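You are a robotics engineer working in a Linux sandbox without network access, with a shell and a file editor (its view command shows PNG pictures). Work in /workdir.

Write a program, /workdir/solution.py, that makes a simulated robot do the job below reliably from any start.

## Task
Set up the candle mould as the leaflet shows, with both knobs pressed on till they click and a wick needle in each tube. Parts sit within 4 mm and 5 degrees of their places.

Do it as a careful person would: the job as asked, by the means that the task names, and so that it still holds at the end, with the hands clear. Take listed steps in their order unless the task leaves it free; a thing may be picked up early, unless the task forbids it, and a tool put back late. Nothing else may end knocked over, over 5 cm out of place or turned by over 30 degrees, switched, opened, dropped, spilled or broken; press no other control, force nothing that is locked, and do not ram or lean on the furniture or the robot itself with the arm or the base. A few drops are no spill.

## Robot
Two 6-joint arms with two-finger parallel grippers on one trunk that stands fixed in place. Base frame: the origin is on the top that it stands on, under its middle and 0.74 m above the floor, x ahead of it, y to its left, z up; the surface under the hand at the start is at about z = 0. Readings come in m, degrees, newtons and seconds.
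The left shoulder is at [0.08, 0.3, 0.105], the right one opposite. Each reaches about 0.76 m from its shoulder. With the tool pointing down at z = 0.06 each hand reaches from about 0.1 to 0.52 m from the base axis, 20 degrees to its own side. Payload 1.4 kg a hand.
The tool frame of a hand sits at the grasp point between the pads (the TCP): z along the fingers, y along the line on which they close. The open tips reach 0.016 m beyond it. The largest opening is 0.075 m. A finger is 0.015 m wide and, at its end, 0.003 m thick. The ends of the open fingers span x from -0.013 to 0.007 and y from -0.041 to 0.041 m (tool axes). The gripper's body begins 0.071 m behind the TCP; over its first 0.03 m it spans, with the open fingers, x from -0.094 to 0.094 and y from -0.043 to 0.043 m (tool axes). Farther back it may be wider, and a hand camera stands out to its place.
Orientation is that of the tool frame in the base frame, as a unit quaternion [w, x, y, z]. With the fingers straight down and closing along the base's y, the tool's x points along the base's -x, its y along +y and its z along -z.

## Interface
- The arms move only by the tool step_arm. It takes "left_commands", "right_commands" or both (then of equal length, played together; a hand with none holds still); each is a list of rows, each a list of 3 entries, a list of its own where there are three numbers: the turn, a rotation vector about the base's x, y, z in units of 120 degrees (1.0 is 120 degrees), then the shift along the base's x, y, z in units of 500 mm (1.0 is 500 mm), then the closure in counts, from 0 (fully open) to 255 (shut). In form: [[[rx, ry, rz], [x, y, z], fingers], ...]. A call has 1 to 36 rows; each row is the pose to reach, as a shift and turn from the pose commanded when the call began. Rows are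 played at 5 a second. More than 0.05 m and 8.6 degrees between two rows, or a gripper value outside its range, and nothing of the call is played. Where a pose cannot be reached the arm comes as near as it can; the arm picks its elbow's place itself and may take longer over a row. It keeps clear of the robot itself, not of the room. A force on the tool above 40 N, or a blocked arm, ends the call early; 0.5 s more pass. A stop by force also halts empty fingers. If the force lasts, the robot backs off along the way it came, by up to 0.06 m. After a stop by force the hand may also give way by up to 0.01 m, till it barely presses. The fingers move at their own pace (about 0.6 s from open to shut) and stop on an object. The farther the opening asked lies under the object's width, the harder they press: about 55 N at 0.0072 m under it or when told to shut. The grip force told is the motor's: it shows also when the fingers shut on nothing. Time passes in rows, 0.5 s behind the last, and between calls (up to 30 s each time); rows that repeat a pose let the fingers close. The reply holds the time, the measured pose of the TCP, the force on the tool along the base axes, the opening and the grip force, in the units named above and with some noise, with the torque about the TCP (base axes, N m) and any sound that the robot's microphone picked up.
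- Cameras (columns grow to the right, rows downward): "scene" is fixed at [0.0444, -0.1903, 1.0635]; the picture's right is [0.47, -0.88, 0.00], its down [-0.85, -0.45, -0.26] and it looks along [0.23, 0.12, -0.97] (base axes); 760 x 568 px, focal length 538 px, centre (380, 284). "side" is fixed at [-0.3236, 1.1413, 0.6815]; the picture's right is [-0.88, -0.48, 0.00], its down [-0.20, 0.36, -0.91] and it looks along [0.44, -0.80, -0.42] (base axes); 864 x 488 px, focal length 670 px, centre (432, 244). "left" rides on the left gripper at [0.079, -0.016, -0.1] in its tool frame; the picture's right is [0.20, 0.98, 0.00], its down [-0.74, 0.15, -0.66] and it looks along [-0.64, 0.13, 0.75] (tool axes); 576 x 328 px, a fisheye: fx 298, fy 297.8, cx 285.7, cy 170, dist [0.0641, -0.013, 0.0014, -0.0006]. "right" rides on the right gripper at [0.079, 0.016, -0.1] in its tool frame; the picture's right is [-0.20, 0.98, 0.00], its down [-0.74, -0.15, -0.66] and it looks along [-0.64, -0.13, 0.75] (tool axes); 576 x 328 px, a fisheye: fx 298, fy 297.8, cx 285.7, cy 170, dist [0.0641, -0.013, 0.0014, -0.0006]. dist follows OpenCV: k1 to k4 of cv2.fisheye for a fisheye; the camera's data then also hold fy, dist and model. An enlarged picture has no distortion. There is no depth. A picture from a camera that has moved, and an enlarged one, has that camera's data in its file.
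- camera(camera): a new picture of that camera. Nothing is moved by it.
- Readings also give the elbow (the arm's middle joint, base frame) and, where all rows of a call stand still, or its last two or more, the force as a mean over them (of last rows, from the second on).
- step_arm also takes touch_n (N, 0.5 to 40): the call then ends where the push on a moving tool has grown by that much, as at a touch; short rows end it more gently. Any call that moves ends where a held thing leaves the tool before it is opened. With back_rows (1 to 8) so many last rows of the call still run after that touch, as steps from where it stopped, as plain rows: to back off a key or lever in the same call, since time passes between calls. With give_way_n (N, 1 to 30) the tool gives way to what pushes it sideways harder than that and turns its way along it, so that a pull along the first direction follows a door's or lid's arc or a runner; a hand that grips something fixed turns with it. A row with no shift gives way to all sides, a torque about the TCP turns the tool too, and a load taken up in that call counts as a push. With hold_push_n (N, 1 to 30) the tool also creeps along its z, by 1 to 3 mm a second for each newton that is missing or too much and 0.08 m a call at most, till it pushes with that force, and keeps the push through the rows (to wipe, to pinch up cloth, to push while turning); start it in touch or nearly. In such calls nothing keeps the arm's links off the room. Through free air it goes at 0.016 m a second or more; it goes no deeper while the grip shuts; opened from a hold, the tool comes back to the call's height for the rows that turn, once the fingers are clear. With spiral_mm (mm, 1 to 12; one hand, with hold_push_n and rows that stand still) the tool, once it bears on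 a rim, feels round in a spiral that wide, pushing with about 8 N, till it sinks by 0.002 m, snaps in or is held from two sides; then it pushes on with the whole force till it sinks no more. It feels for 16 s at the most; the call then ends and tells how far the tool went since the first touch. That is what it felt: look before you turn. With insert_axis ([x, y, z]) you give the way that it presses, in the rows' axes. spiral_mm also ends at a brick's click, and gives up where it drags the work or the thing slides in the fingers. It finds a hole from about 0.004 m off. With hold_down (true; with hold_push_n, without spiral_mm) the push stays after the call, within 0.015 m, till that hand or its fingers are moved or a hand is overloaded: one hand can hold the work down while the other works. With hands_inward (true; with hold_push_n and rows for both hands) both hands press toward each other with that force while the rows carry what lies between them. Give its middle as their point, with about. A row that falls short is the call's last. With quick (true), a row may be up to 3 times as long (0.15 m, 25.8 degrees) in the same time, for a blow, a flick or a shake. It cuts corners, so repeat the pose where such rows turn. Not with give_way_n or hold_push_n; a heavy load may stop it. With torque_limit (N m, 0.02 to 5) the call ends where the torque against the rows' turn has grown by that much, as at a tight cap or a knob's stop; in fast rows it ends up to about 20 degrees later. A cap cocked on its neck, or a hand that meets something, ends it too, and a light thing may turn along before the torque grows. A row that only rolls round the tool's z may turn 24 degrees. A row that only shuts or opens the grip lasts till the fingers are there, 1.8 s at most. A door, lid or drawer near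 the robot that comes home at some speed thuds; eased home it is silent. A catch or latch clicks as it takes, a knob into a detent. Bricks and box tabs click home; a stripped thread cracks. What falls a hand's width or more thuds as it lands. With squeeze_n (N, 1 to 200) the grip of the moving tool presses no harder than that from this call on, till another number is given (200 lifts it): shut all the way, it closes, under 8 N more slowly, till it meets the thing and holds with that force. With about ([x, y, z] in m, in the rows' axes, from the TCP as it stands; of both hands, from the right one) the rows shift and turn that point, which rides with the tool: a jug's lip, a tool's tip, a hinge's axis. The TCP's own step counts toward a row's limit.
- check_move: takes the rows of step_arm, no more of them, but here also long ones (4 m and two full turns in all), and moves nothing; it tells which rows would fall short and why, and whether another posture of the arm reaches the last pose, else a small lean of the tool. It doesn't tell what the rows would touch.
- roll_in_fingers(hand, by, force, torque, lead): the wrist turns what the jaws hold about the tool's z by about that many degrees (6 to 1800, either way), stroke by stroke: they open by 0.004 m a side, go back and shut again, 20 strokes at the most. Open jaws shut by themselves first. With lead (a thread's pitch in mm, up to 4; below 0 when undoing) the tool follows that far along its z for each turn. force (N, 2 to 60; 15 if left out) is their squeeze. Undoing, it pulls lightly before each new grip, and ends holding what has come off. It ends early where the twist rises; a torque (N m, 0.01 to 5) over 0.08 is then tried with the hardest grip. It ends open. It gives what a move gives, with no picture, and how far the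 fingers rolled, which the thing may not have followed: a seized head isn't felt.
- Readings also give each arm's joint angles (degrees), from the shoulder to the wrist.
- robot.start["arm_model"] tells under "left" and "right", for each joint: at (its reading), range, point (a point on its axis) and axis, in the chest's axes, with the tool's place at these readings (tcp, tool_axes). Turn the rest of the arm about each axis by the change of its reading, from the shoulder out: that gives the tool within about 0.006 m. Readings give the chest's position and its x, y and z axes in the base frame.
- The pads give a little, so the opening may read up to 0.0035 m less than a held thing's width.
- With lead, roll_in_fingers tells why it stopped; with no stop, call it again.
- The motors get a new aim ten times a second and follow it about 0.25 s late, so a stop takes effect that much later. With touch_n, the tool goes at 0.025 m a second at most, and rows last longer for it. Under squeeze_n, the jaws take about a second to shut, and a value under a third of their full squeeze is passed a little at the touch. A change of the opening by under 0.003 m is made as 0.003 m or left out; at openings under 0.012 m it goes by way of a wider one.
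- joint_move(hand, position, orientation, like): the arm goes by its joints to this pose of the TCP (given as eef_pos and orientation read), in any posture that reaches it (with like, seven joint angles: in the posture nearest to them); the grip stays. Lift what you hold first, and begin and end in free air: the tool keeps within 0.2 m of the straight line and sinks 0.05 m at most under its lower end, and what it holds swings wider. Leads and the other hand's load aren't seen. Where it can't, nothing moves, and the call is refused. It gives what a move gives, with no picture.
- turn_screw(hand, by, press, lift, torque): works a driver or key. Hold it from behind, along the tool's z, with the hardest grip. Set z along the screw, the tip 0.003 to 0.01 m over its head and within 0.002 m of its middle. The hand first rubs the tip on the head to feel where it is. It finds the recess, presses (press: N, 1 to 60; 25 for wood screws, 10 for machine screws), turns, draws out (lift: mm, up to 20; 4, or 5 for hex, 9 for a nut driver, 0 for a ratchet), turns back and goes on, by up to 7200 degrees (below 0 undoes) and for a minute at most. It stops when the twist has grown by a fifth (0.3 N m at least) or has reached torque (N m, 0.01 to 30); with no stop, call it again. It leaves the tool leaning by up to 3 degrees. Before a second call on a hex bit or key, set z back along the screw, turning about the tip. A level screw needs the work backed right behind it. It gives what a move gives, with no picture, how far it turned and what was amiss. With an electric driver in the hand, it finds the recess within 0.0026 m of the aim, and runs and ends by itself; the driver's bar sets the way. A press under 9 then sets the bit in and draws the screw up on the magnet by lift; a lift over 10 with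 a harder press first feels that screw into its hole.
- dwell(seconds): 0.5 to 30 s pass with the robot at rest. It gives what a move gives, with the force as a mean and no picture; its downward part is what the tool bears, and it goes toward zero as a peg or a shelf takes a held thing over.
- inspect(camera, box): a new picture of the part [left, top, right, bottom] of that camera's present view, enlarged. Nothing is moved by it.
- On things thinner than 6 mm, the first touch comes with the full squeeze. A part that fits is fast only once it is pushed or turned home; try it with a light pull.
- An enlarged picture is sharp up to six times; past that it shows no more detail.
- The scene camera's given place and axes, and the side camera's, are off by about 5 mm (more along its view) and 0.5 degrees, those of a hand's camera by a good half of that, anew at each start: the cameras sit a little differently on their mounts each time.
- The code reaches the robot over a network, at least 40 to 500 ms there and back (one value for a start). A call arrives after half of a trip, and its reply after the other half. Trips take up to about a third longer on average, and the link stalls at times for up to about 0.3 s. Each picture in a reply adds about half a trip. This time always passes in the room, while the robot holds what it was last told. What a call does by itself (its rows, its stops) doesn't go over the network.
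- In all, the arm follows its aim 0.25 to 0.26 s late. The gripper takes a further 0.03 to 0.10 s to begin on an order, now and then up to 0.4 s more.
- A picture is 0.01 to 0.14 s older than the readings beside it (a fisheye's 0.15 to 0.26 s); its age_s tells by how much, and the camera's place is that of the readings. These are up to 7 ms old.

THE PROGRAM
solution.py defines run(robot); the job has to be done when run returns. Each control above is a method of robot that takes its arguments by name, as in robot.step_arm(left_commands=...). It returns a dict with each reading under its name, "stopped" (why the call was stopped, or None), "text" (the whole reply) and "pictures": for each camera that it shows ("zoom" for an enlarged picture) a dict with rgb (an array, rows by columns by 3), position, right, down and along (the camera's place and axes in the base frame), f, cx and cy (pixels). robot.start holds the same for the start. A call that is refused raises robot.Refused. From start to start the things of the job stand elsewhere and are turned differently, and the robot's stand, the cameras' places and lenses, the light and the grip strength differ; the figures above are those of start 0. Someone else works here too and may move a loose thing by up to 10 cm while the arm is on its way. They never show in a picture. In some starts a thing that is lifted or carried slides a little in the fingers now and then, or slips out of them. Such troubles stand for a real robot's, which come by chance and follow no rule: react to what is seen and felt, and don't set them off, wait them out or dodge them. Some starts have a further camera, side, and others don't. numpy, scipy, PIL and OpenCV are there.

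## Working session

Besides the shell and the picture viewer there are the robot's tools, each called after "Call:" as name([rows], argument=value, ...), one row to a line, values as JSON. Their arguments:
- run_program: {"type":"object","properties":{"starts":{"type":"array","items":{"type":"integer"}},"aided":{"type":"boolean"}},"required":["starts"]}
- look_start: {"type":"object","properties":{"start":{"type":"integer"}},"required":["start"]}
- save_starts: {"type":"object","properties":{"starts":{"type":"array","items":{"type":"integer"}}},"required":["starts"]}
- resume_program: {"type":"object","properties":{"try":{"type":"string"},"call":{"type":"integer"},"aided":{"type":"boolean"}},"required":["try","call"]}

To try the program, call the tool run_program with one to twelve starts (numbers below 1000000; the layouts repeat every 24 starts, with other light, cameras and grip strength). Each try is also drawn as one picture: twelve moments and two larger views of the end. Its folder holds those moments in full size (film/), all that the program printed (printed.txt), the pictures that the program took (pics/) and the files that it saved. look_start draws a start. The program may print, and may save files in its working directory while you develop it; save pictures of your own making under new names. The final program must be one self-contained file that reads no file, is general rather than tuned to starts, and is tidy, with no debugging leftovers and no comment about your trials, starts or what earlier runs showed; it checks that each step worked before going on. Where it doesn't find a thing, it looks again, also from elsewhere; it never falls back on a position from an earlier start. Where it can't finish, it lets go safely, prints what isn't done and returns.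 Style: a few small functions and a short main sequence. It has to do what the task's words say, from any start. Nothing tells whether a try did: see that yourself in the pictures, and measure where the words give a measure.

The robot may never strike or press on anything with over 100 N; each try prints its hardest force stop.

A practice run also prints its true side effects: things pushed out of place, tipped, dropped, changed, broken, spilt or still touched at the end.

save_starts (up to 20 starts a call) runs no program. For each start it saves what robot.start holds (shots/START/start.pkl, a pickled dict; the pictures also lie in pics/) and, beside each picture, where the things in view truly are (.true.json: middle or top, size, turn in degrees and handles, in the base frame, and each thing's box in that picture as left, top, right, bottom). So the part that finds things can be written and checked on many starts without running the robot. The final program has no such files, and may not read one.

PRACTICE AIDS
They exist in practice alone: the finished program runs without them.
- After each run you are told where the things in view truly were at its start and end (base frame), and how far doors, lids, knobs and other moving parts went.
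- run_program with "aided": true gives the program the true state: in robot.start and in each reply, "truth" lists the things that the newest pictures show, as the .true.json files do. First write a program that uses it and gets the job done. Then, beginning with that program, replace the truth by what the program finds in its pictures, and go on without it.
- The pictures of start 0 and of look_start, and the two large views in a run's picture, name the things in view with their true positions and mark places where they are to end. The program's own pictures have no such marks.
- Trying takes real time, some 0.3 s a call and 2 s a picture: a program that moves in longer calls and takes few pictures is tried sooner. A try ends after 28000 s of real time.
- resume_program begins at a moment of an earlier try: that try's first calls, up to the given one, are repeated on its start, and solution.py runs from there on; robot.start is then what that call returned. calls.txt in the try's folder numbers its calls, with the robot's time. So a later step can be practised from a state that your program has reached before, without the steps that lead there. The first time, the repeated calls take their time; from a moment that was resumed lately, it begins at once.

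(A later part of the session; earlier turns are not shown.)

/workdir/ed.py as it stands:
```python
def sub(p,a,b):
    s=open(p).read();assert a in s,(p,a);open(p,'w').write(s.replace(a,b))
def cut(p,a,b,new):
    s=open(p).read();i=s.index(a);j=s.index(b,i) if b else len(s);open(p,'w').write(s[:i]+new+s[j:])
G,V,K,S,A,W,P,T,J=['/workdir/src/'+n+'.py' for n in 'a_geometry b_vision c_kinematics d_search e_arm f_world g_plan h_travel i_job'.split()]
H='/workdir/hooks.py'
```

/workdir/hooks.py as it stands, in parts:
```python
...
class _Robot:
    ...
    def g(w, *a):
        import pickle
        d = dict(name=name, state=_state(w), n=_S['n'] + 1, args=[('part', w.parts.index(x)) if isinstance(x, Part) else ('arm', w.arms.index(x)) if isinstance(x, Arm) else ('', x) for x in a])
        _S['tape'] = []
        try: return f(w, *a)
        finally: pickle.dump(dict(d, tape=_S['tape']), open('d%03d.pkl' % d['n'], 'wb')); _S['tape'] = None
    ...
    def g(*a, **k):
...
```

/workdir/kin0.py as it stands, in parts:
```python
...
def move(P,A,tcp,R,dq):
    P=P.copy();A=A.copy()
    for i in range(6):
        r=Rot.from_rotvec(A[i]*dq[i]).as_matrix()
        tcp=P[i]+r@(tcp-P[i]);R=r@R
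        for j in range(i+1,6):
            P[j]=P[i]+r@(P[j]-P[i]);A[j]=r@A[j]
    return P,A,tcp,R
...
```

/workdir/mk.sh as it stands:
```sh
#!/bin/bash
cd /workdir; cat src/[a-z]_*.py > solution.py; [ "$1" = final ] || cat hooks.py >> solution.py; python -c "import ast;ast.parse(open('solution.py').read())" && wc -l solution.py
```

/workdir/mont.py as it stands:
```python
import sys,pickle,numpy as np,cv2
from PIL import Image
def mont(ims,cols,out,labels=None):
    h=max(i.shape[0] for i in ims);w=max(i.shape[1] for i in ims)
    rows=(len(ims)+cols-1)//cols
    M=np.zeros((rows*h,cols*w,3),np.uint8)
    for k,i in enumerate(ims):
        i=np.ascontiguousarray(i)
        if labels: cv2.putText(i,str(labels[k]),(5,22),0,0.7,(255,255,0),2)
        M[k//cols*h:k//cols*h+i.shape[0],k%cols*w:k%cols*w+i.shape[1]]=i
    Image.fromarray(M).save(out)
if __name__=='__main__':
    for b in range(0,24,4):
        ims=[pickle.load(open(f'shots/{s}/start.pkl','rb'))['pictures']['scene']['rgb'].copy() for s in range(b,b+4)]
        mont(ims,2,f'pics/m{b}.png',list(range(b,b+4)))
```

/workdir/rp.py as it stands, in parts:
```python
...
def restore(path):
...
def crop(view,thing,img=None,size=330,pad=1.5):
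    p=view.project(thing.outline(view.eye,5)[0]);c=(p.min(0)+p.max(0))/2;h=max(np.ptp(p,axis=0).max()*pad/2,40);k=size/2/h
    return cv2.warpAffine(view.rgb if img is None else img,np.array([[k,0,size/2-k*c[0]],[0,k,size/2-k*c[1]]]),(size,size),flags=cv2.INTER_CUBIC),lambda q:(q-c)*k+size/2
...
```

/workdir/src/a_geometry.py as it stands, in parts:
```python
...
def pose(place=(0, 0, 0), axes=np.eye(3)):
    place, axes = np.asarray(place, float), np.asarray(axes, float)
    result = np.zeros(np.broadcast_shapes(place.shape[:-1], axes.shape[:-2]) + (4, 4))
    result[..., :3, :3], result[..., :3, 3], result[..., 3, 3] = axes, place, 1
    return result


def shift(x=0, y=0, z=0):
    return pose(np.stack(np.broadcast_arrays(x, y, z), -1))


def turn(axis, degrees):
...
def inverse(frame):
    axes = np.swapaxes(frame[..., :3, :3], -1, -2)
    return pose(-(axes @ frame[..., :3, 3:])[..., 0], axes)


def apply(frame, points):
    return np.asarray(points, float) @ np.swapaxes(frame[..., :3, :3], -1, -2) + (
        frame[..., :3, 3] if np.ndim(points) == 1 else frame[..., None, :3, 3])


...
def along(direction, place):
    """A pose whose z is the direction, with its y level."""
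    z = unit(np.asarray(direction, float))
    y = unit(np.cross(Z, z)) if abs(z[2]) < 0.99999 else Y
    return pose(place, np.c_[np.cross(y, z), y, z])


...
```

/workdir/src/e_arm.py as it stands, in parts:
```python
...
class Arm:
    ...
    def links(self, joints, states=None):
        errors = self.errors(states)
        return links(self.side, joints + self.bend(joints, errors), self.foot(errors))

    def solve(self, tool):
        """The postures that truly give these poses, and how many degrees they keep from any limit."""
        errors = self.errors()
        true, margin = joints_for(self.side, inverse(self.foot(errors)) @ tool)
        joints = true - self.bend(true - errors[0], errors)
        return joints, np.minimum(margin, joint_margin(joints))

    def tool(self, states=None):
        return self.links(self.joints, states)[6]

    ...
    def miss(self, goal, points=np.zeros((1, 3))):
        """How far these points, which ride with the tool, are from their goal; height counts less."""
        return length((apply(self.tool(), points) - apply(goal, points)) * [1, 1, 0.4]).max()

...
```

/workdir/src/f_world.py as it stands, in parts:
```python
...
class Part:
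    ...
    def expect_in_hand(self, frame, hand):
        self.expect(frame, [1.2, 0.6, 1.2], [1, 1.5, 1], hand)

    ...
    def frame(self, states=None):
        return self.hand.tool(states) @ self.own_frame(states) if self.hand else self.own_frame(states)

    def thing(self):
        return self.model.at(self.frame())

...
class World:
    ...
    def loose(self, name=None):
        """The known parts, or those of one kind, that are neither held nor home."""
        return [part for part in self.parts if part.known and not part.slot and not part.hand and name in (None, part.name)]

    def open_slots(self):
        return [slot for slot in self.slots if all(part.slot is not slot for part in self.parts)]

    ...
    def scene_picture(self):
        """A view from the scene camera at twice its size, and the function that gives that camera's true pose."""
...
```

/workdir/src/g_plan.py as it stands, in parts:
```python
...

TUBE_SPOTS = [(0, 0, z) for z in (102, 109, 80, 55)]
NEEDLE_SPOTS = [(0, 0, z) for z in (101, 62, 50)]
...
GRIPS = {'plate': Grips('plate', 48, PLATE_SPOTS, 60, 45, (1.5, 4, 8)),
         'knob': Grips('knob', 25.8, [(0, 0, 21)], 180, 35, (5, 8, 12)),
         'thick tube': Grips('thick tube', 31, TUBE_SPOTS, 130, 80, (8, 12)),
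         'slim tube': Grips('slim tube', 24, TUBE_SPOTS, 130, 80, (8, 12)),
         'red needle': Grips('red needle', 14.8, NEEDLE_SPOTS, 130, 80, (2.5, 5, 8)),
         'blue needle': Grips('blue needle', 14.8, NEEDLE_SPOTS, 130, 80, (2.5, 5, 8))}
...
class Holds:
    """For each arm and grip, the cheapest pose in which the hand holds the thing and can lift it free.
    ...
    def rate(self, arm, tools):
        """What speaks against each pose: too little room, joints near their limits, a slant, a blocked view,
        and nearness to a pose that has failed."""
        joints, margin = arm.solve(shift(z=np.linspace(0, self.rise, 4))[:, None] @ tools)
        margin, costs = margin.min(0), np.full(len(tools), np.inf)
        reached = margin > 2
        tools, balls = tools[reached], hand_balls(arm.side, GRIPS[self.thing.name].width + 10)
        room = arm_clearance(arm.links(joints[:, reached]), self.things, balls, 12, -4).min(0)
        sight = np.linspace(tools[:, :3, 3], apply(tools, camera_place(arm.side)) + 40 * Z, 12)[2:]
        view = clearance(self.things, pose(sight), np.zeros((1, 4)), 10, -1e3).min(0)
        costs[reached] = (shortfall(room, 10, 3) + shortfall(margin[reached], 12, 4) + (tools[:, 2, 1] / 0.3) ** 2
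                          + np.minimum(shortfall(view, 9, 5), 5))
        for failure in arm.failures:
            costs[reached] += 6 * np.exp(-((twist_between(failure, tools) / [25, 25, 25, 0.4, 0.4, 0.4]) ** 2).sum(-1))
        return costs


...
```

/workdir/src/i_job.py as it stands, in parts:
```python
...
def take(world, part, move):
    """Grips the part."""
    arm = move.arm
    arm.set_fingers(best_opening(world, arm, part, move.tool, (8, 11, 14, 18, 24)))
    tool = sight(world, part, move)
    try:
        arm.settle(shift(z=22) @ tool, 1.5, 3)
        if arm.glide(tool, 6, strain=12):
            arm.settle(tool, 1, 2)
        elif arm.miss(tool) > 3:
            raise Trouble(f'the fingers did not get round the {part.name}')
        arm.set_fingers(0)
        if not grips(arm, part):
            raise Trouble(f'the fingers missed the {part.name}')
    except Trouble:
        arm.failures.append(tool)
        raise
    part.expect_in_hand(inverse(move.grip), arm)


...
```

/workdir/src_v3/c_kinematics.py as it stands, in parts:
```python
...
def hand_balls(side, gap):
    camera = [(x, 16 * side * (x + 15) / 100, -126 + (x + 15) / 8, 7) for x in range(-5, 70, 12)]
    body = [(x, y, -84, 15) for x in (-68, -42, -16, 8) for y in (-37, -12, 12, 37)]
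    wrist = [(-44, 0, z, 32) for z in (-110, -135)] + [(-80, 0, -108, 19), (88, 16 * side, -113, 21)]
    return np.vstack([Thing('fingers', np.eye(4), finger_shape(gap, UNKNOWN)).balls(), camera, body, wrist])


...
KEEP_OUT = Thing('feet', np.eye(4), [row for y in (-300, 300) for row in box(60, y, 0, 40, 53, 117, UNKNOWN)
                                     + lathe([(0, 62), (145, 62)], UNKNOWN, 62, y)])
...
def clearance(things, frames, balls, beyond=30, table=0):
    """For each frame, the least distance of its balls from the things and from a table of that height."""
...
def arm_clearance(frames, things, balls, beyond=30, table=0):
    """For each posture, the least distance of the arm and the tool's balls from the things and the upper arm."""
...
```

```bash
cd /workdir && cat > tr.sh <<'E'
#!/bin/bash
# tr.sh RUN_startN [before] [after] [width]: the lines round each first TROUBLE
grep -v "fixtures  ok\|^ *settle\|^ *cmd\|^ *glide \[\|fixtures  FAIL" /workdir/runs/$1/log.txt | sed 's/^ *//; s/  */ /g; s/ call [0-9]* t[0-9]*$//; s/\[ /[/g; s/\. / /g; s/\.\]/]/g; s/ needle/N/g; s/ part / /; s/; the commanded pose.*//' | uniq | grep -B${2:-5} -A${3:-2} "^TROUBLE" | cut -c1-${4:-150}
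E
chmod +x tr.sh; for s in 0 9; do echo "== $s"; ./tr.sh 023_start$s 5 3; done
```

```text
== 0
v16 knob ok q0.99 len197 moved [-1 -0.8 0.2] [0.5 -0 -0 ] err [-1.7 -0.1 0.3] true [-94 96 15] yaw 159.0 tilt 0
v17 knob ok q0.96 len164 moved [-0 -0.2 -0 ] [0.1 0 0 ] err [-1.7 -0.2 0.3] true [-94 96 15] yaw 159.0 tilt 0
> put knob[-96 97 69] to[0 108 102]
v18 knob ok q0.91 len123 moved [-0.6 -1.2 0.9] [-0.2 0.1 0 ] err [-1.2 -0.4 0 ] true [-95 96 70] yaw 159.0 tilt 0
!! call 112 step_arm stopped in row 6 (left hand): the held thing left the tool
TROUBLE the left arm stopped in row 6 (left hand): the held thing left the tool
> let_go left
** new place black knob [163 168 13] tilt 90 nearest old 73
** new place black knob [158 167 13] tilt 90 nearest old 5
--
> move_home to[0 -108 102]
> carry knob[-171 66 12] move(right cost 1.3 lean -30 at [-3.8 0 31.5])to[0 -108 102]
> take knob[-171 66 12] move(right cost 1.3 lean -30 at [-3.8 0 31.5])to[0 -108 102]
v26 knob ok q0.69 len147 moved [-0.2 -0.1 0.7] [0.4 0.1 -0 ] err [-0.4 -0.7 0 ] true [-171 67 13] yaw -166.0 tilt 90
v26 knob ok q0.89 len161 moved [-0 0 -0] [0.2 0.1 0 ] err [-0.7 -0.2 1 ] true [-171 67 13] yaw -166.0 tilt 90
TROUBLE the knob does not lie as planned
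> let_go left
> let_go right
> look_round
--
= move(left cost 3.9 lean 100 at [7.5 0 105.6])to[-151 253 16]
> carry thick tube[58 366 16] move(left cost 3.9 lean 100 at [7.5 0 105.6])to[-151 253 16]
> take thick tube[58 366 16] move(left cost 3.9 lean 100 at [7.5 0 105.6])to[-151 253 16]
v45 thick tube ok q0.71 len285 moved [-4 3.4 0.1] [0 -0 -1.6] err [-9.5 -5.4 0.8] true [63 375 15] yaw -58.0 tilt 90
v45 thick tube ok q0.90 len271 moved [-0 -0 0] [0 -0 0] err [-1.1 -0.2 0.9] true [63 375 15] yaw -58.0 tilt 90
TROUBLE the thick tube does not lie as planned
> let_go left
> let_go right
> look_round
== 9
> carry thick tube[141 293 15] move(left cost 6.3 lean 70 at [8.2 0 102.9])to[0 -24 69]
> take thick tube[141 293 15] move(left cost 6.3 lean 70 at [8.2 0 102.9])to[0 -24 69]
v37 thick tube ok q0.92 len367 moved [0.3 -0.2 0 ] [-0.1 0.1 0.1] err [0.5 0.1 0.3] true [141 293 15] yaw 140.0 tilt 90
v38 thick tube ok q0.89 len347 moved [-0.2 -0.2 -0.1] [0 -0 0] err [0.1 0 0.1] true [141 293 15] yaw 140.0 tilt 90
!! call 309 step_arm stopped in row 1 (left hand): the held thing left the tool
TROUBLE the left arm stopped in row 1 (left hand): the held thing left the tool
> let_go left
> let_go right
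> look_round
```

```bash
cd /workdir && for s in 3 1 10; do echo "== $s"; ./tr.sh 023_start$s 7 3; done
```

```text
== 3
> carry thick tube[128 100 15] move(left cost 1.7 lean 80 at [8.2 0 101.4])to[0 24 69]
> take thick tube[128 100 15] move(left cost 1.7 lean 80 at [8.2 0 101.4])to[0 24 69]
v27 thick tube ok q0.81 len340 moved [-0.2 0 0.1] [-0.1 -0 -0.3] err [-0.9 0.1 -0.4] true [129 100 16] yaw -175.0 tilt 90
v28 thick tube ok q0.75 len340 moved [0 0.1 -0 ] [0.5 0 -0 ] err [-0.9 0.1 -0.6] true [129 100 16] yaw -175.0 tilt 90
> put thick tube[127 101 68] to[0 24 69]
v29 thick tube ok q0.69 len247 moved [-0.3 -0.6 -0.2] [0.2 0 -0.7] err [-1.3 1 -0.6] true [128 100 68] yaw -175.0 tilt 89
!! call 229 step_arm stopped in row 6 (left hand): the held thing left the tool
TROUBLE the left arm stopped in row 6 (left hand): the held thing left the tool
> let_go left
> let_go right
> look_round
--
v70 redN ok q0.76 len342 moved [-1.1 -0.3 0.5] [0.3 0.3 -0 ] err [-1.1 -0.3 0.5] true [0 24 97] yaw 178.0 tilt 0
> move_home to[0 -24 97]
> carry redN[190 -305 11] move(right cost 9.8 lean -60 at [-10.7 0 109.5])to[0 -24 97]
> take redN[190 -305 11] move(right cost 9.8 lean -60 at [-10.7 0 109.5])to[0 -24 97]
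v71 redN ok q0.90 len397 moved [0.8 -0.3 -0.4] [-0.2 -0.3 -0.2] err [-0.2 -1.2 -0.3] true [191 -304 11] yaw -116.0 tilt 80
v72 redN ok q0.86 len333 moved [0.2 -0.1 0.1] [-0 -0 -0] err [-0.1 -1.1 -0.3] true [191 -304 11] yaw -116.0 tilt 80
!! call 591 step_arm stopped in row 1 (right hand): the held thing left the tool
TROUBLE the right arm stopped in row 1 (right hand): the held thing left the tool
> let_go left
> let_go right
> look_round
--
> line_up redN[-0 -24 190] 76 1
v79 redN ok q0.69 len146 moved [-1.9 0.1 -0.6] [0 0.5 -0 ] err [0.4 -1.4 0.2] true [0 -23 111] yaw 70.0 tilt 1
> slide_down right 152.9 4
glide held [0 0 -9.6] off [0.7 -0.4 7.3] [-0.1 -0.9 -0.1] F [-0.4 -0.5 0.1] gap 14.2 lead 0.4 call 655
= True z 153.2
> release redN[2 -24 97] to[0 -24 97]
v80 redN FAIL q0.42 len200 moved [0 0 0] [0 0 0] err [-1 -1 -0] true [1 -23 97] yaw 70.0 tilt 0
TROUBLE the redN is not seen where it was put
> let_go left
> let_go right
> look_round
== 1
v79 redN ok q0.54 len122 moved [-1.6 0.8 -0.9] [-0 0.1 0 ] err [-0.9 0.7 1 ] true [2 -24 109] yaw 73.0 tilt 1
v80 redN ok q0.52 len125 moved [-1.6 0.4 -1 ] [-0.1 -0 0 ] err [-0.5 0.2 1 ] true [1 -25 110] yaw 73.0 tilt 2
> slide_down right 150.6 4
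glide held [0 0 -9.6] off [-0.3 -0.6 7.5] [-0.5 -1.1 -0 ] F [-0.8 -0.2 0.2] gap 14.2 lead 0.5 call 629
= True z 151.2
> release redN[1 -26 98] to[0 -24 97]
v81 redN FAIL q0.37 len200 moved [0 0 0] [0 0 0] err [-1 0 0] true [1 -24 97] yaw 73.0 tilt 0
TROUBLE the redN is not seen where it was put
> let_go left
> let_go right
> look_round
== 10
v83 redN ok q0.63 len164 moved [0.1 -0 -0.1] [-0.1 -0 0 ] err [-1.6 0.4 -0.2] true [2 -25 113] yaw -29.0 tilt 4
> slide_down left 149.9 4
glide held [0 0 -9.2] off [0.2 2.9 7.6] [1.1 -0.6 0.3] F [-1.1 -0.4 -0.9] gap 14.1 lead 0.9 call 685
= True z 150.5
> release redN[0 -21 98] to[0 -24 97]
** new place red wickN [329 177 97] tilt 0 nearest old 2
v84 redN FAIL q0.38 len190 moved [0 0 0] [0 0 0] err [-0 -1 -0] true [0 -23 97] yaw -29.0 tilt 0
TROUBLE the redN is not seen where it was put
> let_go left
> let_go right
> look_round
```

```bash
cd /workdir && grep -B8 -A6 "call 309 step_arm" runs/023_start9/log.txt | cut -c1-190; echo; grep -B6 -A5 "call 591 step_arm" runs/023_start3/log.txt | cut -c1-190; cat vw.py; python - <<'E'
import sys;sys.path.insert(0,'/workdir')
from mont import mont
from PIL import Image
import numpy as np
L=[('023_start3',80),('023_start1',81),('023_start10',84),('023_start9',38),('023_start3',72),('023_start0',45)]
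mont([np.array(Image.open('/workdir/runs/%s/v%03d.jpg'%l).resize((520,330))) for l in L],3,'/workdir/pics/v.png',['%s %d'%l for l in L])
E
```

```text
    v37 part thick tube ok q0.92 len367 moved [ 0.3 -0.2  0. ] [-0.1  0.1  0.1] err [0.5 0.1 0.3] true [141. 293.  15.] yaw 140.0 tilt 90
    glide [  0.8   1.3 -34.4] off [-0.7 -0.2 -0.7] [0.1 0.4 0. ] F [ 1.1 -0.5  1. ] gap 54.6 lead 0.5 call 299
    v38 fixtures  ok q0.74 len234 moved [-0.3  0.  -0.1] [-0.   0.1 -0. ] 
    v38 part thick tube ok q0.89 len347 moved [-0.2 -0.2 -0.1] [ 0. -0.  0.] err [0.1 0.  0.1] true [141. 293.  15.] yaw 140.0 tilt 90
    settle 0.8 -> 0.8 in 0
    glide [  0.7  -0.1 -21.5] off [0.3 0.1 1. ] [-0.3  0.1 -0. ] F [1.2 1.2 3.5] gap 54.6 lead 1.2 call 305
    settle 0.5 -> 0.5 in 0
    cmd set_fingers lag [ 0.4 -0.4  2.1] z 22.5 F [1.8 0.  1.8] gap 30.4 call 306
  !! call 309 step_arm stopped in row 1 (left hand): the held thing left the tool; the commanded pose is now the measured one []
  TROUBLE the left arm stopped in row 1 (left hand): the held thing left the tool; the commanded pose is now the measured one
> let_go  left call 309 t373
  cmd set_fingers lag [-0.2 -0.5 -0.3] z 48.9 F [-0.1  0.1 -0.5] gap 12.0 call 310
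  glide [ 0.  0. 40.] off [-0.3 -0.6  2. ] [-0.1 -0.2 -0.1] F [-3.3 -0.6 -0.7] gap 12.0 lead 0.6 call 316
> let_go  right call 316 t375
  glide [0. 0. 0.] off [-0.3 -0.3  0.2] [-0.2  0.1 -0.2] F [ 0.1 -0.6  0.6] gap 39.7 lead 0.9 call 317

    v72 fixtures  ok q0.68 len304 moved [-0.4  0.  -0.3] [-0.   0.1  0. ] 
    v72 part red needle ok q0.86 len333 moved [ 0.2 -0.1  0.1] [-0. -0. -0.] err [-0.1 -1.1 -0.3] true [ 191. -304.   11.] yaw -116.0 tilt 80
    settle 2.9 -> 1.2 in 1
    glide [  0.7   0.5 -19.7] off [ 1.2 -0.7  1.2] [ 0.1 -0.6 -0.3] F [2.  1.9 0.5] gap 39.3 lead 0.7 call 585
    settle 1.5 -> 0.5 in 1
    cmd set_fingers lag [1.3 0.6 2.6] z 29.9 F [-0.2 -0.3 -0.1] gap 13.9 call 587
  !! call 591 step_arm stopped in row 1 (right hand): the held thing left the tool; the commanded pose is now the measured one []
  TROUBLE the right arm stopped in row 1 (right hand): the held thing left the tool; the commanded pose is now the measured one
> let_go  left call 591 t624
  glide [0. 0. 0.] off [ 0.3 -0.6 -0.2] [-0.  -0.   0.1] F [-0.6 -0.1 -0.1] gap 38.0 lead 0.3 call 592
> let_go  right call 592 t624
  cmd set_fingers lag [ 0.  -0.  -0.2] z 71.7 F [ 0.1 -0.4  0. ] gap 11.9 call 593
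import sys,glob,numpy as np
from PIL import Image
from mont import mont
d=glob.glob('/workdir/runs/%s*'%sys.argv[1])[0];n=sys.argv[2:]
mont([np.array(Image.open('%s/v%03d.jpg'%(d,int(k)))) for k in n],min(len(n),3 if len(n)!=4 else 2),'/workdir/pics/v.png',n)
```

View /workdir/pics/v.png

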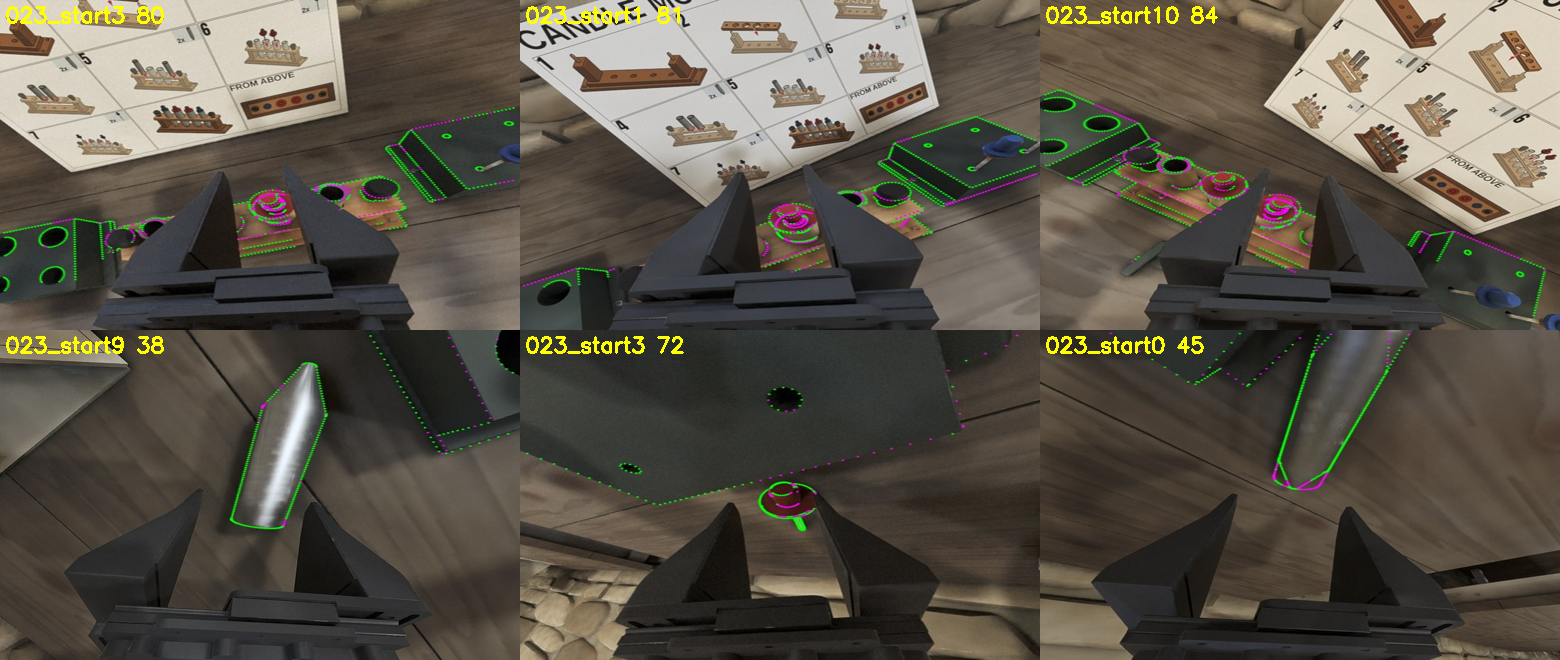

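```bash
cd /workdir && ./tr.sh 023_start13 5 0 170 | grep -v "let_go\|look_round\|survey" | head -50; grep -A14 "carry  thick tube" runs/023_start13/log.txt | grep "glide\|carry\|cmd" | tail -12 | cut -c1-170
```

```text
> carry thick tube[-57 171 16] move(left cost 31.3 lean 80 at [8.2 0 101.4])to[0 -24 69]
> take thick tube[-57 171 16] move(left cost 31.3 lean 80 at [8.2 0 101.4])to[0 -24 69]
v35 thick tube ok q0.90 len342 moved [0.5 -0 0.6] [-0 0.1 -0.2] err [-0.7 0.2 1.3] true [-56 171 15] yaw 91.0 tilt 90
v36 thick tube ok q0.95 len342 moved [0.1 0.1 -0.3] [0 -0.9 -0.1] err [-0.5 0.2 0.9] true [-56 171 15] yaw 91.0 tilt 90
glide held [-0.5 -0 -21.4] off [-0 -2.5 7.1] [-1 -0.5 -0.5] F [1.4 -1.3 4.4] gap 38.7 lead 0.7 call 281
TROUBLE the fingers did not get round the thick tube
--
> carry thick tube[-57 171 16] move(left cost 31.9 lean 80 at [8.2 0 108.4])to[0 -24 69]
> take thick tube[-57 171 16] move(left cost 31.9 lean 80 at [8.2 0 108.4])to[0 -24 69]
v38 thick tube ok q0.96 len344 moved [0.2 -0.1 -0.2] [0 -0.1 -0.3] err [-0.4 0 0.8] true [-56 171 15] yaw 91.0 tilt 90
v39 thick tube ok q0.98 len312 moved [0 -0.2 -0.1] [-0 -0.2 -0 ] err [-0.3 -0.1 0.7] true [-56 171 15] yaw 91.0 tilt 90
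glide held [-0.4 -0.2 -21.3] off [0.1 -2 6 ] [-0.7 -0.2 -0.6] F [0.9 -0.4 3.2] gap 38.4 lead 0.4 call 312
TROUBLE the fingers did not get round the thick tube
--
v41 thick tube ok q0.91 len351 moved [0.2 0.3 -0.3] [0 -0.1 -0 ] err [-0.1 0.2 0.4] true [-56 171 15] yaw 91.0 tilt 90
** new place slim mould tube [258 380 67] tilt 2 nearest old 2
glide held [-0.9 -0.9 -33.3] off [-2.2 0.7 21.6] [0.7 0.9 -0.3] F [-1.7 -1 -0.1] gap 39.4 lead 0.4 call 334
v42 thick tube ok q0.91 len351 moved [0.1 -0.1 0 ] [0 0.1 0 ] err [0 0.1 0.5] true [-56 171 15] yaw 91.0 tilt 90
glide held [0.4 -0.1 -21.3] off [-0.5 -2.1 6.5] [-0.7 -0 -0.1] F [0.8 -0.6 5.4] gap 38.2 lead 0.4 call 345
TROUBLE the fingers did not get round the thick tube
--
> carry thick tube[-56 171 15] move(left cost 37.3 lean 80 at [8.2 0 101.4])to[0 -24 69]
> take thick tube[-56 171 15] move(left cost 37.3 lean 80 at [8.2 0 101.4])to[0 -24 69]
v44 thick tube ok q0.95 len344 moved [-0.3 -0.1 0.3] [-0 0.2 -0 ] err [-0.3 0.1 0.8] true [-56 171 15] yaw 91.0 tilt 90
v45 thick tube ok q0.92 len342 moved [-0 -0.1 0.1] [-0 -0.2 0 ] err [-0.3 -0.1 0.8] true [-56 171 15] yaw 91.0 tilt 90
glide held [-0.9 -0.3 -21.5] off [1 -2 5.2] [-0.5 -0.8 -0.7] F [-0.7 -0.5 -0.6] gap 38.3 lead 0.5 call 375
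TROUBLE the fingers did not get round the thick tube
--
> carry thick tube[-56 171 16] move(left cost 43.1 lean 80 at [8.2 0 101.4])to[0 -24 69]
> take thick tube[-56 171 16] move(left cost 43.1 lean 80 at [8.2 0 101.4])to[0 -24 69]
v47 thick tube ok q0.91 len342 moved [-0.1 0 0.1] [-0 0.1 0 ] err [-0.4 -0 0.9] true [-56 171 15] yaw 91.0 tilt 90
v48 thick tube ok q0.94 len342 moved [0.1 0.1 0 ] [0 -0.1 -0 ] err [-0.3 -0 0.9] true [-56 171 15] yaw 91.0 tilt 90
glide held [-0.2 0.2 -22.6] off [-0.2 -2.5 7.1] [-0.6 -0.2 -0.4] F [1 -0.7 2.1] gap 38.7 lead 0.4 call 404
TROUBLE the fingers did not get round the thick tube
    cmd set_fingers lag [ 4.9 -0.4 -3.3] z 242.9 F [-0.4  0.1  0.1] gap 39.4 call 389
    glide [-2.9 -3.7 -4.2] off [0.8 1.7 0.8] [-0.2 -0.4  0.1] F [ 0.8  0.8 -0.5] gap 39.4 lead 0.5 call 392
    glide [ -0.6  -2.  -32.9] off [0.1 0.  0.6] [ 0.1 -0.  -0.4] F [0.1 0.5 0.6] gap 39.4 lead 0.5 call 396
    glide held [ -0.2   0.2 -22.6] off [-0.2 -2.5  7.1] [-0.6 -0.2 -0.4] F [ 1.  -0.7  2.1] gap 38.7 lead 0.4 call 404
  glide [ 0.  0. 40.] off [ 0.5 -0.3  2.1] [ 0.1 -0.1 -0. ] F [ 2.6  0.9 -0.5] gap 39.4 lead 0.5 call 410
> carry  thick tube[-56. 171.  16.] move(left cost 49.1 lean 80 at [  8.2   0.  101.4])to[  0. -24.  69.] call 417 t540
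    cmd set_fingers lag [ 2.6  1.2 -2.7] z 242.1 F [-0.4 -0.6  0.6] gap 39.4 call 418
    glide [-1.4 -1.8 -3.6] off [ 0.4 -0.1  0.1] [-0.2 -0.1  0.1] F [1.7 1.1 1. ] gap 39.4 lead 0.3 call 421
    glide [ -0.8  -0.  -33.2] off [-0.2  1.1  0.7] [ 0.3  0.  -0.1] F [-0.4  0.1  0.8] gap 39.4 lead 0.3 call 425
    glide held [  0.3  -1.  -22.7] off [-0.4 -1.5  5.8] [-0.   0.1 -0.7] F [ 1.3 -0.3  3.4] gap 38.3 lead 0.6 call 434
    cmd set_fingers lag [ 1.4 -1.   3.8] z 30.5 F [ 0.  -0.1  1.9] gap 29.5 call 435
  glide [ 0.  0. 55.] off [ 0.4 -0.   1. ] [ 0.1  0.  -0.1] F [-0.3 -0.5 -1.8] gap 29.5 lead 1.2 call 440
```

```bash
cd /workdir && python - <<'E'
import sys;sys.path.insert(0,'/workdir')
from rp import *
a=np.array(Image.open('/workdir/runs/023_start13/v037.jpg'));print(a.shape)
name,w,args,true=restore('/workdir/runs/023_start13/d037.pkl')
view,cam=w.scene_picture();view.frame=cam(w.belief.mean)
p=w.loose('thick tube')[0];th=p.thing();print(apply(inverse(w.origin),th.middle),th.axis, apply(inverse(w.origin),th.frame[:3,3]),apply(inverse(w.origin),apply(th.frame,[0,0,118])))
c=crop(view,th,size=560,pad=2.6)[0]
mont([c,np.array(Image.open('/workdir/runs/023_start13/v036.jpg'))],2,'/workdir/pics/v.png',['scene','hand'])
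things=w.things(p,*w.arms);H=Holds(w.arms,th,things);Pp=Holds(w.arms,w.open_slots()[0],things);g=GRIPS['thick tube']
for k in np.argsort((H.costs+g.costs).min(0))[:14]:
    G=g.tools[k];a=H.costs[:,k].argmin();arm=w.arms[a];t=H.tools[a,k];j,m=arm.solve(shift(z=np.linspace(0,55,4))@t);fr=arm.links(j);b=hand_balls(arm.side,41)
    print('%.0f'%np.degrees(np.arctan2(-G[:2,2].sum(),-G[2,2])),G[:3,3],a,'%.0f m%.0f'%(H.costs[a,k],m.min()),{o.name:round(clearance([o],fr[6],b,30,-1e3).min()) for o in things if clearance([o],fr[6],b,30,-1e3).min()<12},'y.z %.2f'%t[2,1],Pp.costs[:,k])
E
```

```text
(1136, 1520, 3)
[-56.52 171.17  15.95] [1.   0.03 0.01] [-115.61  169.91   15.48] [  2.36 172.42  16.41]
80 [ 8.23  0.   54.42] 0 25 m18 {'base': 4, 'tube holder': -4, 'plate': -2, 'knob': -1, 'slim tube': -5} y.z -0.00 [100.01  97.56]
80 [ 8.23  0.   79.42] 0 27 m18 {'base': 3, 'tube holder': -4, 'plate': -2, 'knob': -2, 'slim tube': -5} y.z -0.00 [32.73 28.76]
80 [  8.23   0.   108.42] 0 28 m18 {'base': 4, 'tube holder': -4, 'plate': -2, 'knob': -4, 'slim tube': 0} y.z -0.00 [2.93 0.01]
80 [ 4.29  0.   53.72] 0 27 m18 {'base': 4, 'tube holder': -6, 'feet': 12, 'plate': -3, 'knob': -3, 'slim tube': -5} y.z -0.00 [103.94 102.18]
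100 [  3.59   0.   106.34] 0 27 m33 {'base': 3, 'tube holder': -4, 'plate': -3, 'knob': -2, 'slim tube': -5} y.z -0.00 [inf inf]
100 [  7.53   0.   105.64] 0 27 m33 {'base': 4, 'tube holder': -3, 'plate': -3, 'knob': -3, 'slim tube': -5} y.z -0.00 [inf inf]
80 [  8.23   0.   101.42] 0 28 m18 {'base': 4, 'tube holder': -4, 'plate': -2, 'knob': -3, 'slim tube': -4} y.z -0.00 [3.03 0.01]
80 [ 4.29  0.   78.72] 0 32 m19 {'base': 3, 'tube holder': -6, 'plate': -2, 'knob': -1, 'slim tube': -5} y.z -0.00 [37.32 33.23]
110 [  3.07   0.   105.75] 0 33 m25 {'base': 3, 'tube holder': -4, 'feet': 8, 'plate': -2, 'knob': -4, 'slim tube': -7} y.z -0.00 [inf inf]
100 [ 3.59  0.   99.34] 0 35 m31 {'base': 3, 'tube holder': -4, 'plate': -2, 'knob': -3, 'slim tube': -7} y.z -0.00 [inf inf]
90 [ 4.  0. 78.] 0 35 m25 {'base': 3, 'tube holder': -3, 'plate': -3, 'knob': -2, 'slim tube': -7} y.z 0.00 [  inf 86.05]
90 [ 8.  0. 78.] 0 35 m24 {'base': 3, 'tube holder': -3, 'plate': -3, 'knob': -4, 'slim tube': -7} y.z 0.00 [  inf 84.34]
110 [  6.83   0.   104.38] 0 35 m25 {'base': 3, 'tube holder': -3, 'feet': 7, 'plate': -2, 'knob': -2, 'slim tube': -7} y.z -0.00 [inf inf]
100 [ 7.53  0.   98.64] 0 35 m31 {'base': 3, 'tube holder': -3, 'plate': -2, 'knob': -2, 'slim tube': -7} y.z -0.00 [inf inf]
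```

View /workdir/pics/v.png

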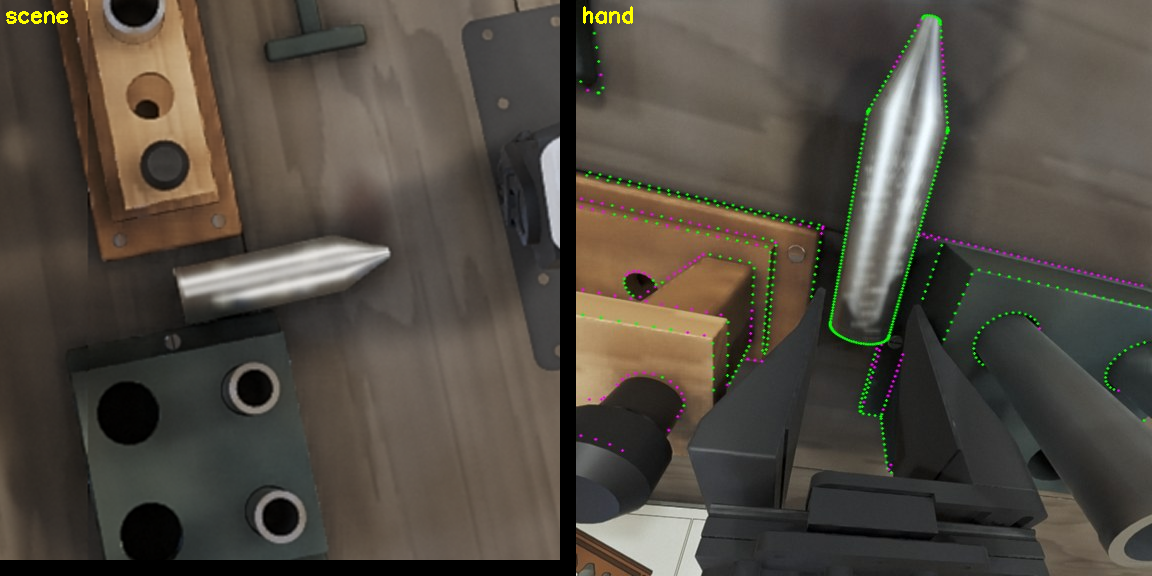

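```bash
cd /workdir && sed -i 's/for z in (102, 109, 80, 55)\]/for z in (102, 109, 80, 55, 35)]/' src/g_plan.py && cat > /tmp/t13.py <<'E'
import sys;sys.path.insert(0,'/workdir')
from rp import *
name,w,args,true=restore('/workdir/runs/023_start13/d037.pkl')
for a in w.arms: a.failures=[]
p=w.loose('thick tube')[0];th=p.thing()
things=w.things(p,*w.arms);H=Holds(w.arms,th,things);Pp=Holds(w.arms,w.open_slots()[0],things);g=GRIPS['thick tube']
for k in np.argsort((H.costs+g.costs).min(0))[:6]:
    G=g.tools[k];a=H.costs[:,k].argmin();arm=w.arms[a];t=H.tools[a,k];j,m=arm.solve(shift(z=np.linspace(0,55,4))@t);fr=arm.links(j);b=hand_balls(arm.side,41)
    print('%.0f'%np.degrees(np.arctan2(-G[:2,2].sum(),-G[2,2])),G[:3,3],a,'%.0f m%.0f'%(H.costs[a,k],m.min()),{o.name:round(clearance([o],fr[6],b,30,-1e3).min()) for o in things+[KEEP_OUT] if clearance([o],fr[6],b,30,-1e3).min()<12},'y.z %.2f'%t[2,1],Pp.costs[:,k])
for k in range(len(g.tools)):
    G=g.tools[k];lean=np.degrees(np.arctan2(-G[:2,2].sum(),-G[2,2]))
    if G[2,3]<45 and abs(G[0,3])>6.5 and abs(lean)>60:
        t=along(th.axis,th.frame[:3,3])@turn(2,np.arange(0,360,15))@G;t=t[t[:,2,2].argmin()];arm=w.arms[0];j,m=arm.solve(shift(z=np.linspace(0,55,4))@t);fr=arm.links(j)
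        print('%.0f'%lean,'m%.0f'%m.min(),'%.0f'%arm_clearance(fr,[],b).min(),{o.name:round(clearance([o],fr[6],b,30,-1e3).min()) for o in things+[KEEP_OUT] if clearance([o],fr[6],b,30,-1e3).min()<12})
E
OMP_NUM_THREADS=1 python /tmp/t13.py
```

```text
80 [  8.23   0.   108.42] 0 22 m18 {'base': 4, 'tube holder': -4, 'plate': -2, 'knob': -4, 'slim tube': 0} y.z -0.00 [2.93 0.01]
80 [  8.23   0.   101.42] 0 22 m18 {'base': 4, 'tube holder': -4, 'plate': -2, 'knob': -3, 'slim tube': -4} y.z -0.00 [3.03 0.01]
80 [ 8.23  0.   79.42] 0 24 m18 {'base': 3, 'tube holder': -4, 'plate': -2, 'knob': -2, 'slim tube': -5} y.z -0.00 [32.73 28.76]
80 [ 8.23  0.   54.42] 0 25 m18 {'base': 4, 'tube holder': -4, 'plate': -2, 'knob': -1, 'slim tube': -5, 'feet': 1} y.z -0.00 [100.01  97.56]
100 [  7.53   0.   105.64] 0 25 m33 {'base': 4, 'tube holder': -3, 'plate': -3, 'knob': -3, 'slim tube': -5} y.z -0.00 [inf inf]
100 [  3.59   0.   106.34] 0 25 m33 {'base': 3, 'tube holder': -4, 'plate': -3, 'knob': -2, 'slim tube': -5} y.z -0.00 [inf inf]
-130 m-14 -79 {'feet': -79}
-120 m-15 -67 {'feet': -67}
-110 m-30 -58 {'feet': -58}
-100 m-44 -44 {'feet': -44}
-90 m-50 -26 {'feet': -26}
-80 m-53 -10 {'feet': -7}
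-70 m-55 5 {'tube holder': 11, 'plate': 7, 'slim tube': 1, 'feet': 9}
70 m12 -2 {'base': 3, 'tube holder': -11, 'plate': -5, 'knob': -2, 'slim tube': -6, 'feet': 9}
80 m17 -17 {'base': 4, 'tube holder': -4, 'feet': -16, 'plate': -3, 'knob': -4, 'slim tube': -6}
90 m21 -35 {'base': 7, 'tube holder': -1, 'feet': -30, 'plate': -2, 'knob': -2, 'slim tube': -7}
100 m15 -56 {'base': 12, 'tube holder': 6, 'feet': -48, 'plate': 1, 'knob': 2, 'slim tube': -4}
110 m7 -68 {'feet': -68, 'plate': 10, 'knob': 8, 'slim tube': -3}
```

```bash
cd /workdir && python - <<'E'
import sys;sys.path.insert(0,'/workdir')
from ed import *
sub(P,"(102, 109, 80, 55, 35)","(102, 109, 80, 55)")
sub(P,"TUBE_SPOTS, 130, 80, (8, 12))","TUBE_SPOTS, 130, 80, (4, 8, 12))")
sub(P,"GRIPS[self.thing.name].width + 10)","GRIPS[self.thing.name].width + 8)")
sub(J,"(8, 11, 14, 18, 24)","(6, 8, 11, 14, 18, 24)")
E
OMP_NUM_THREADS=1 python /tmp/t13.py | head -4; export OMP_NUM_THREADS=1 OPENBLAS_NUM_THREADS=1; timeout 500 python tp.py 13 17 3 21 0 12
```

```text
80 [  8.23   0.   108.42] 0 22 m18 {'base': 4, 'tube holder': -4, 'plate': -2, 'knob': -4, 'slim tube': 0} y.z -0.00 [2.52 0.  ]
80 [  8.23   0.   101.42] 0 22 m18 {'base': 4, 'tube holder': -4, 'plate': -2, 'knob': -3, 'slim tube': -4} y.z -0.00 [2.59 0.  ]
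80 [ 12.16   0.   102.11] 0 22 m17 {'base': 6, 'tube holder': -4, 'plate': -2, 'knob': -4, 'slim tube': -4} y.z -0.00 [3.18 0.  ]
80 [ 8.23  0.   54.42] 0 22 m18 {'base': 4, 'tube holder': -4, 'plate': -2, 'knob': -1, 'slim tube': -5, 'feet': 1} y.z -0.00 [100.01  97.56]
{'plate': 291, 'knob': 99, 'thick tube': 324, 'slim tube': 324, 'red needle': 136, 'blue needle': 156}
13 pl:2 kn:1 kn:1 th:1 th:28l+80 sl:0 sl:0 re:2 re:6r+90 bl:1 bl:1 t56
17 pl:2 kn:0 kn:1 th:7l+80 th:9l+80 sl:0 sl:0 re:2 re:2 bl:1 bl:1 t62
 3 pl:0 kn:0 kn:1 th:1 th:6l+80 sl:0 sl:0 re:1 re>4 re:1 bl:1 bl:1 t59
21 pl:1 kn:0 kn:2 th:3 th>5l+120 th:1 sl:1 sl:0 re:2 re:2 bl:1 bl:1 t56
 0 pl:0 kn:0 kn:1 th:6l-60 th:7l-70 sl:0 sl:0 re:1 re:2 bl:1 bl:1 t56
12 pl:1 kn:0 kn:1 th:3 th>11l-100 th:1 sl:0 sl:0 re:3 re:5r+80 bl:1 bl:1 t59
```

```bash
cd /workdir && python - <<'E'
import sys;sys.path.insert(0,'/workdir')
from ed import *
sub(J,"elif arm.miss(tool) > 3:","elif arm.miss(tool) > 4.5:")
sub(J,"""    part.expect_in_hand(inverse(move.grip), arm)
""","""    off = (inverse(arm.tool()) @ tool)[:3, 3]
    part.expect_in_hand(shift(off[0], 0, off[2]) @ inverse(move.grip), arm)
""")
E
./mk.sh
```

```text
1844 solution.py
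```

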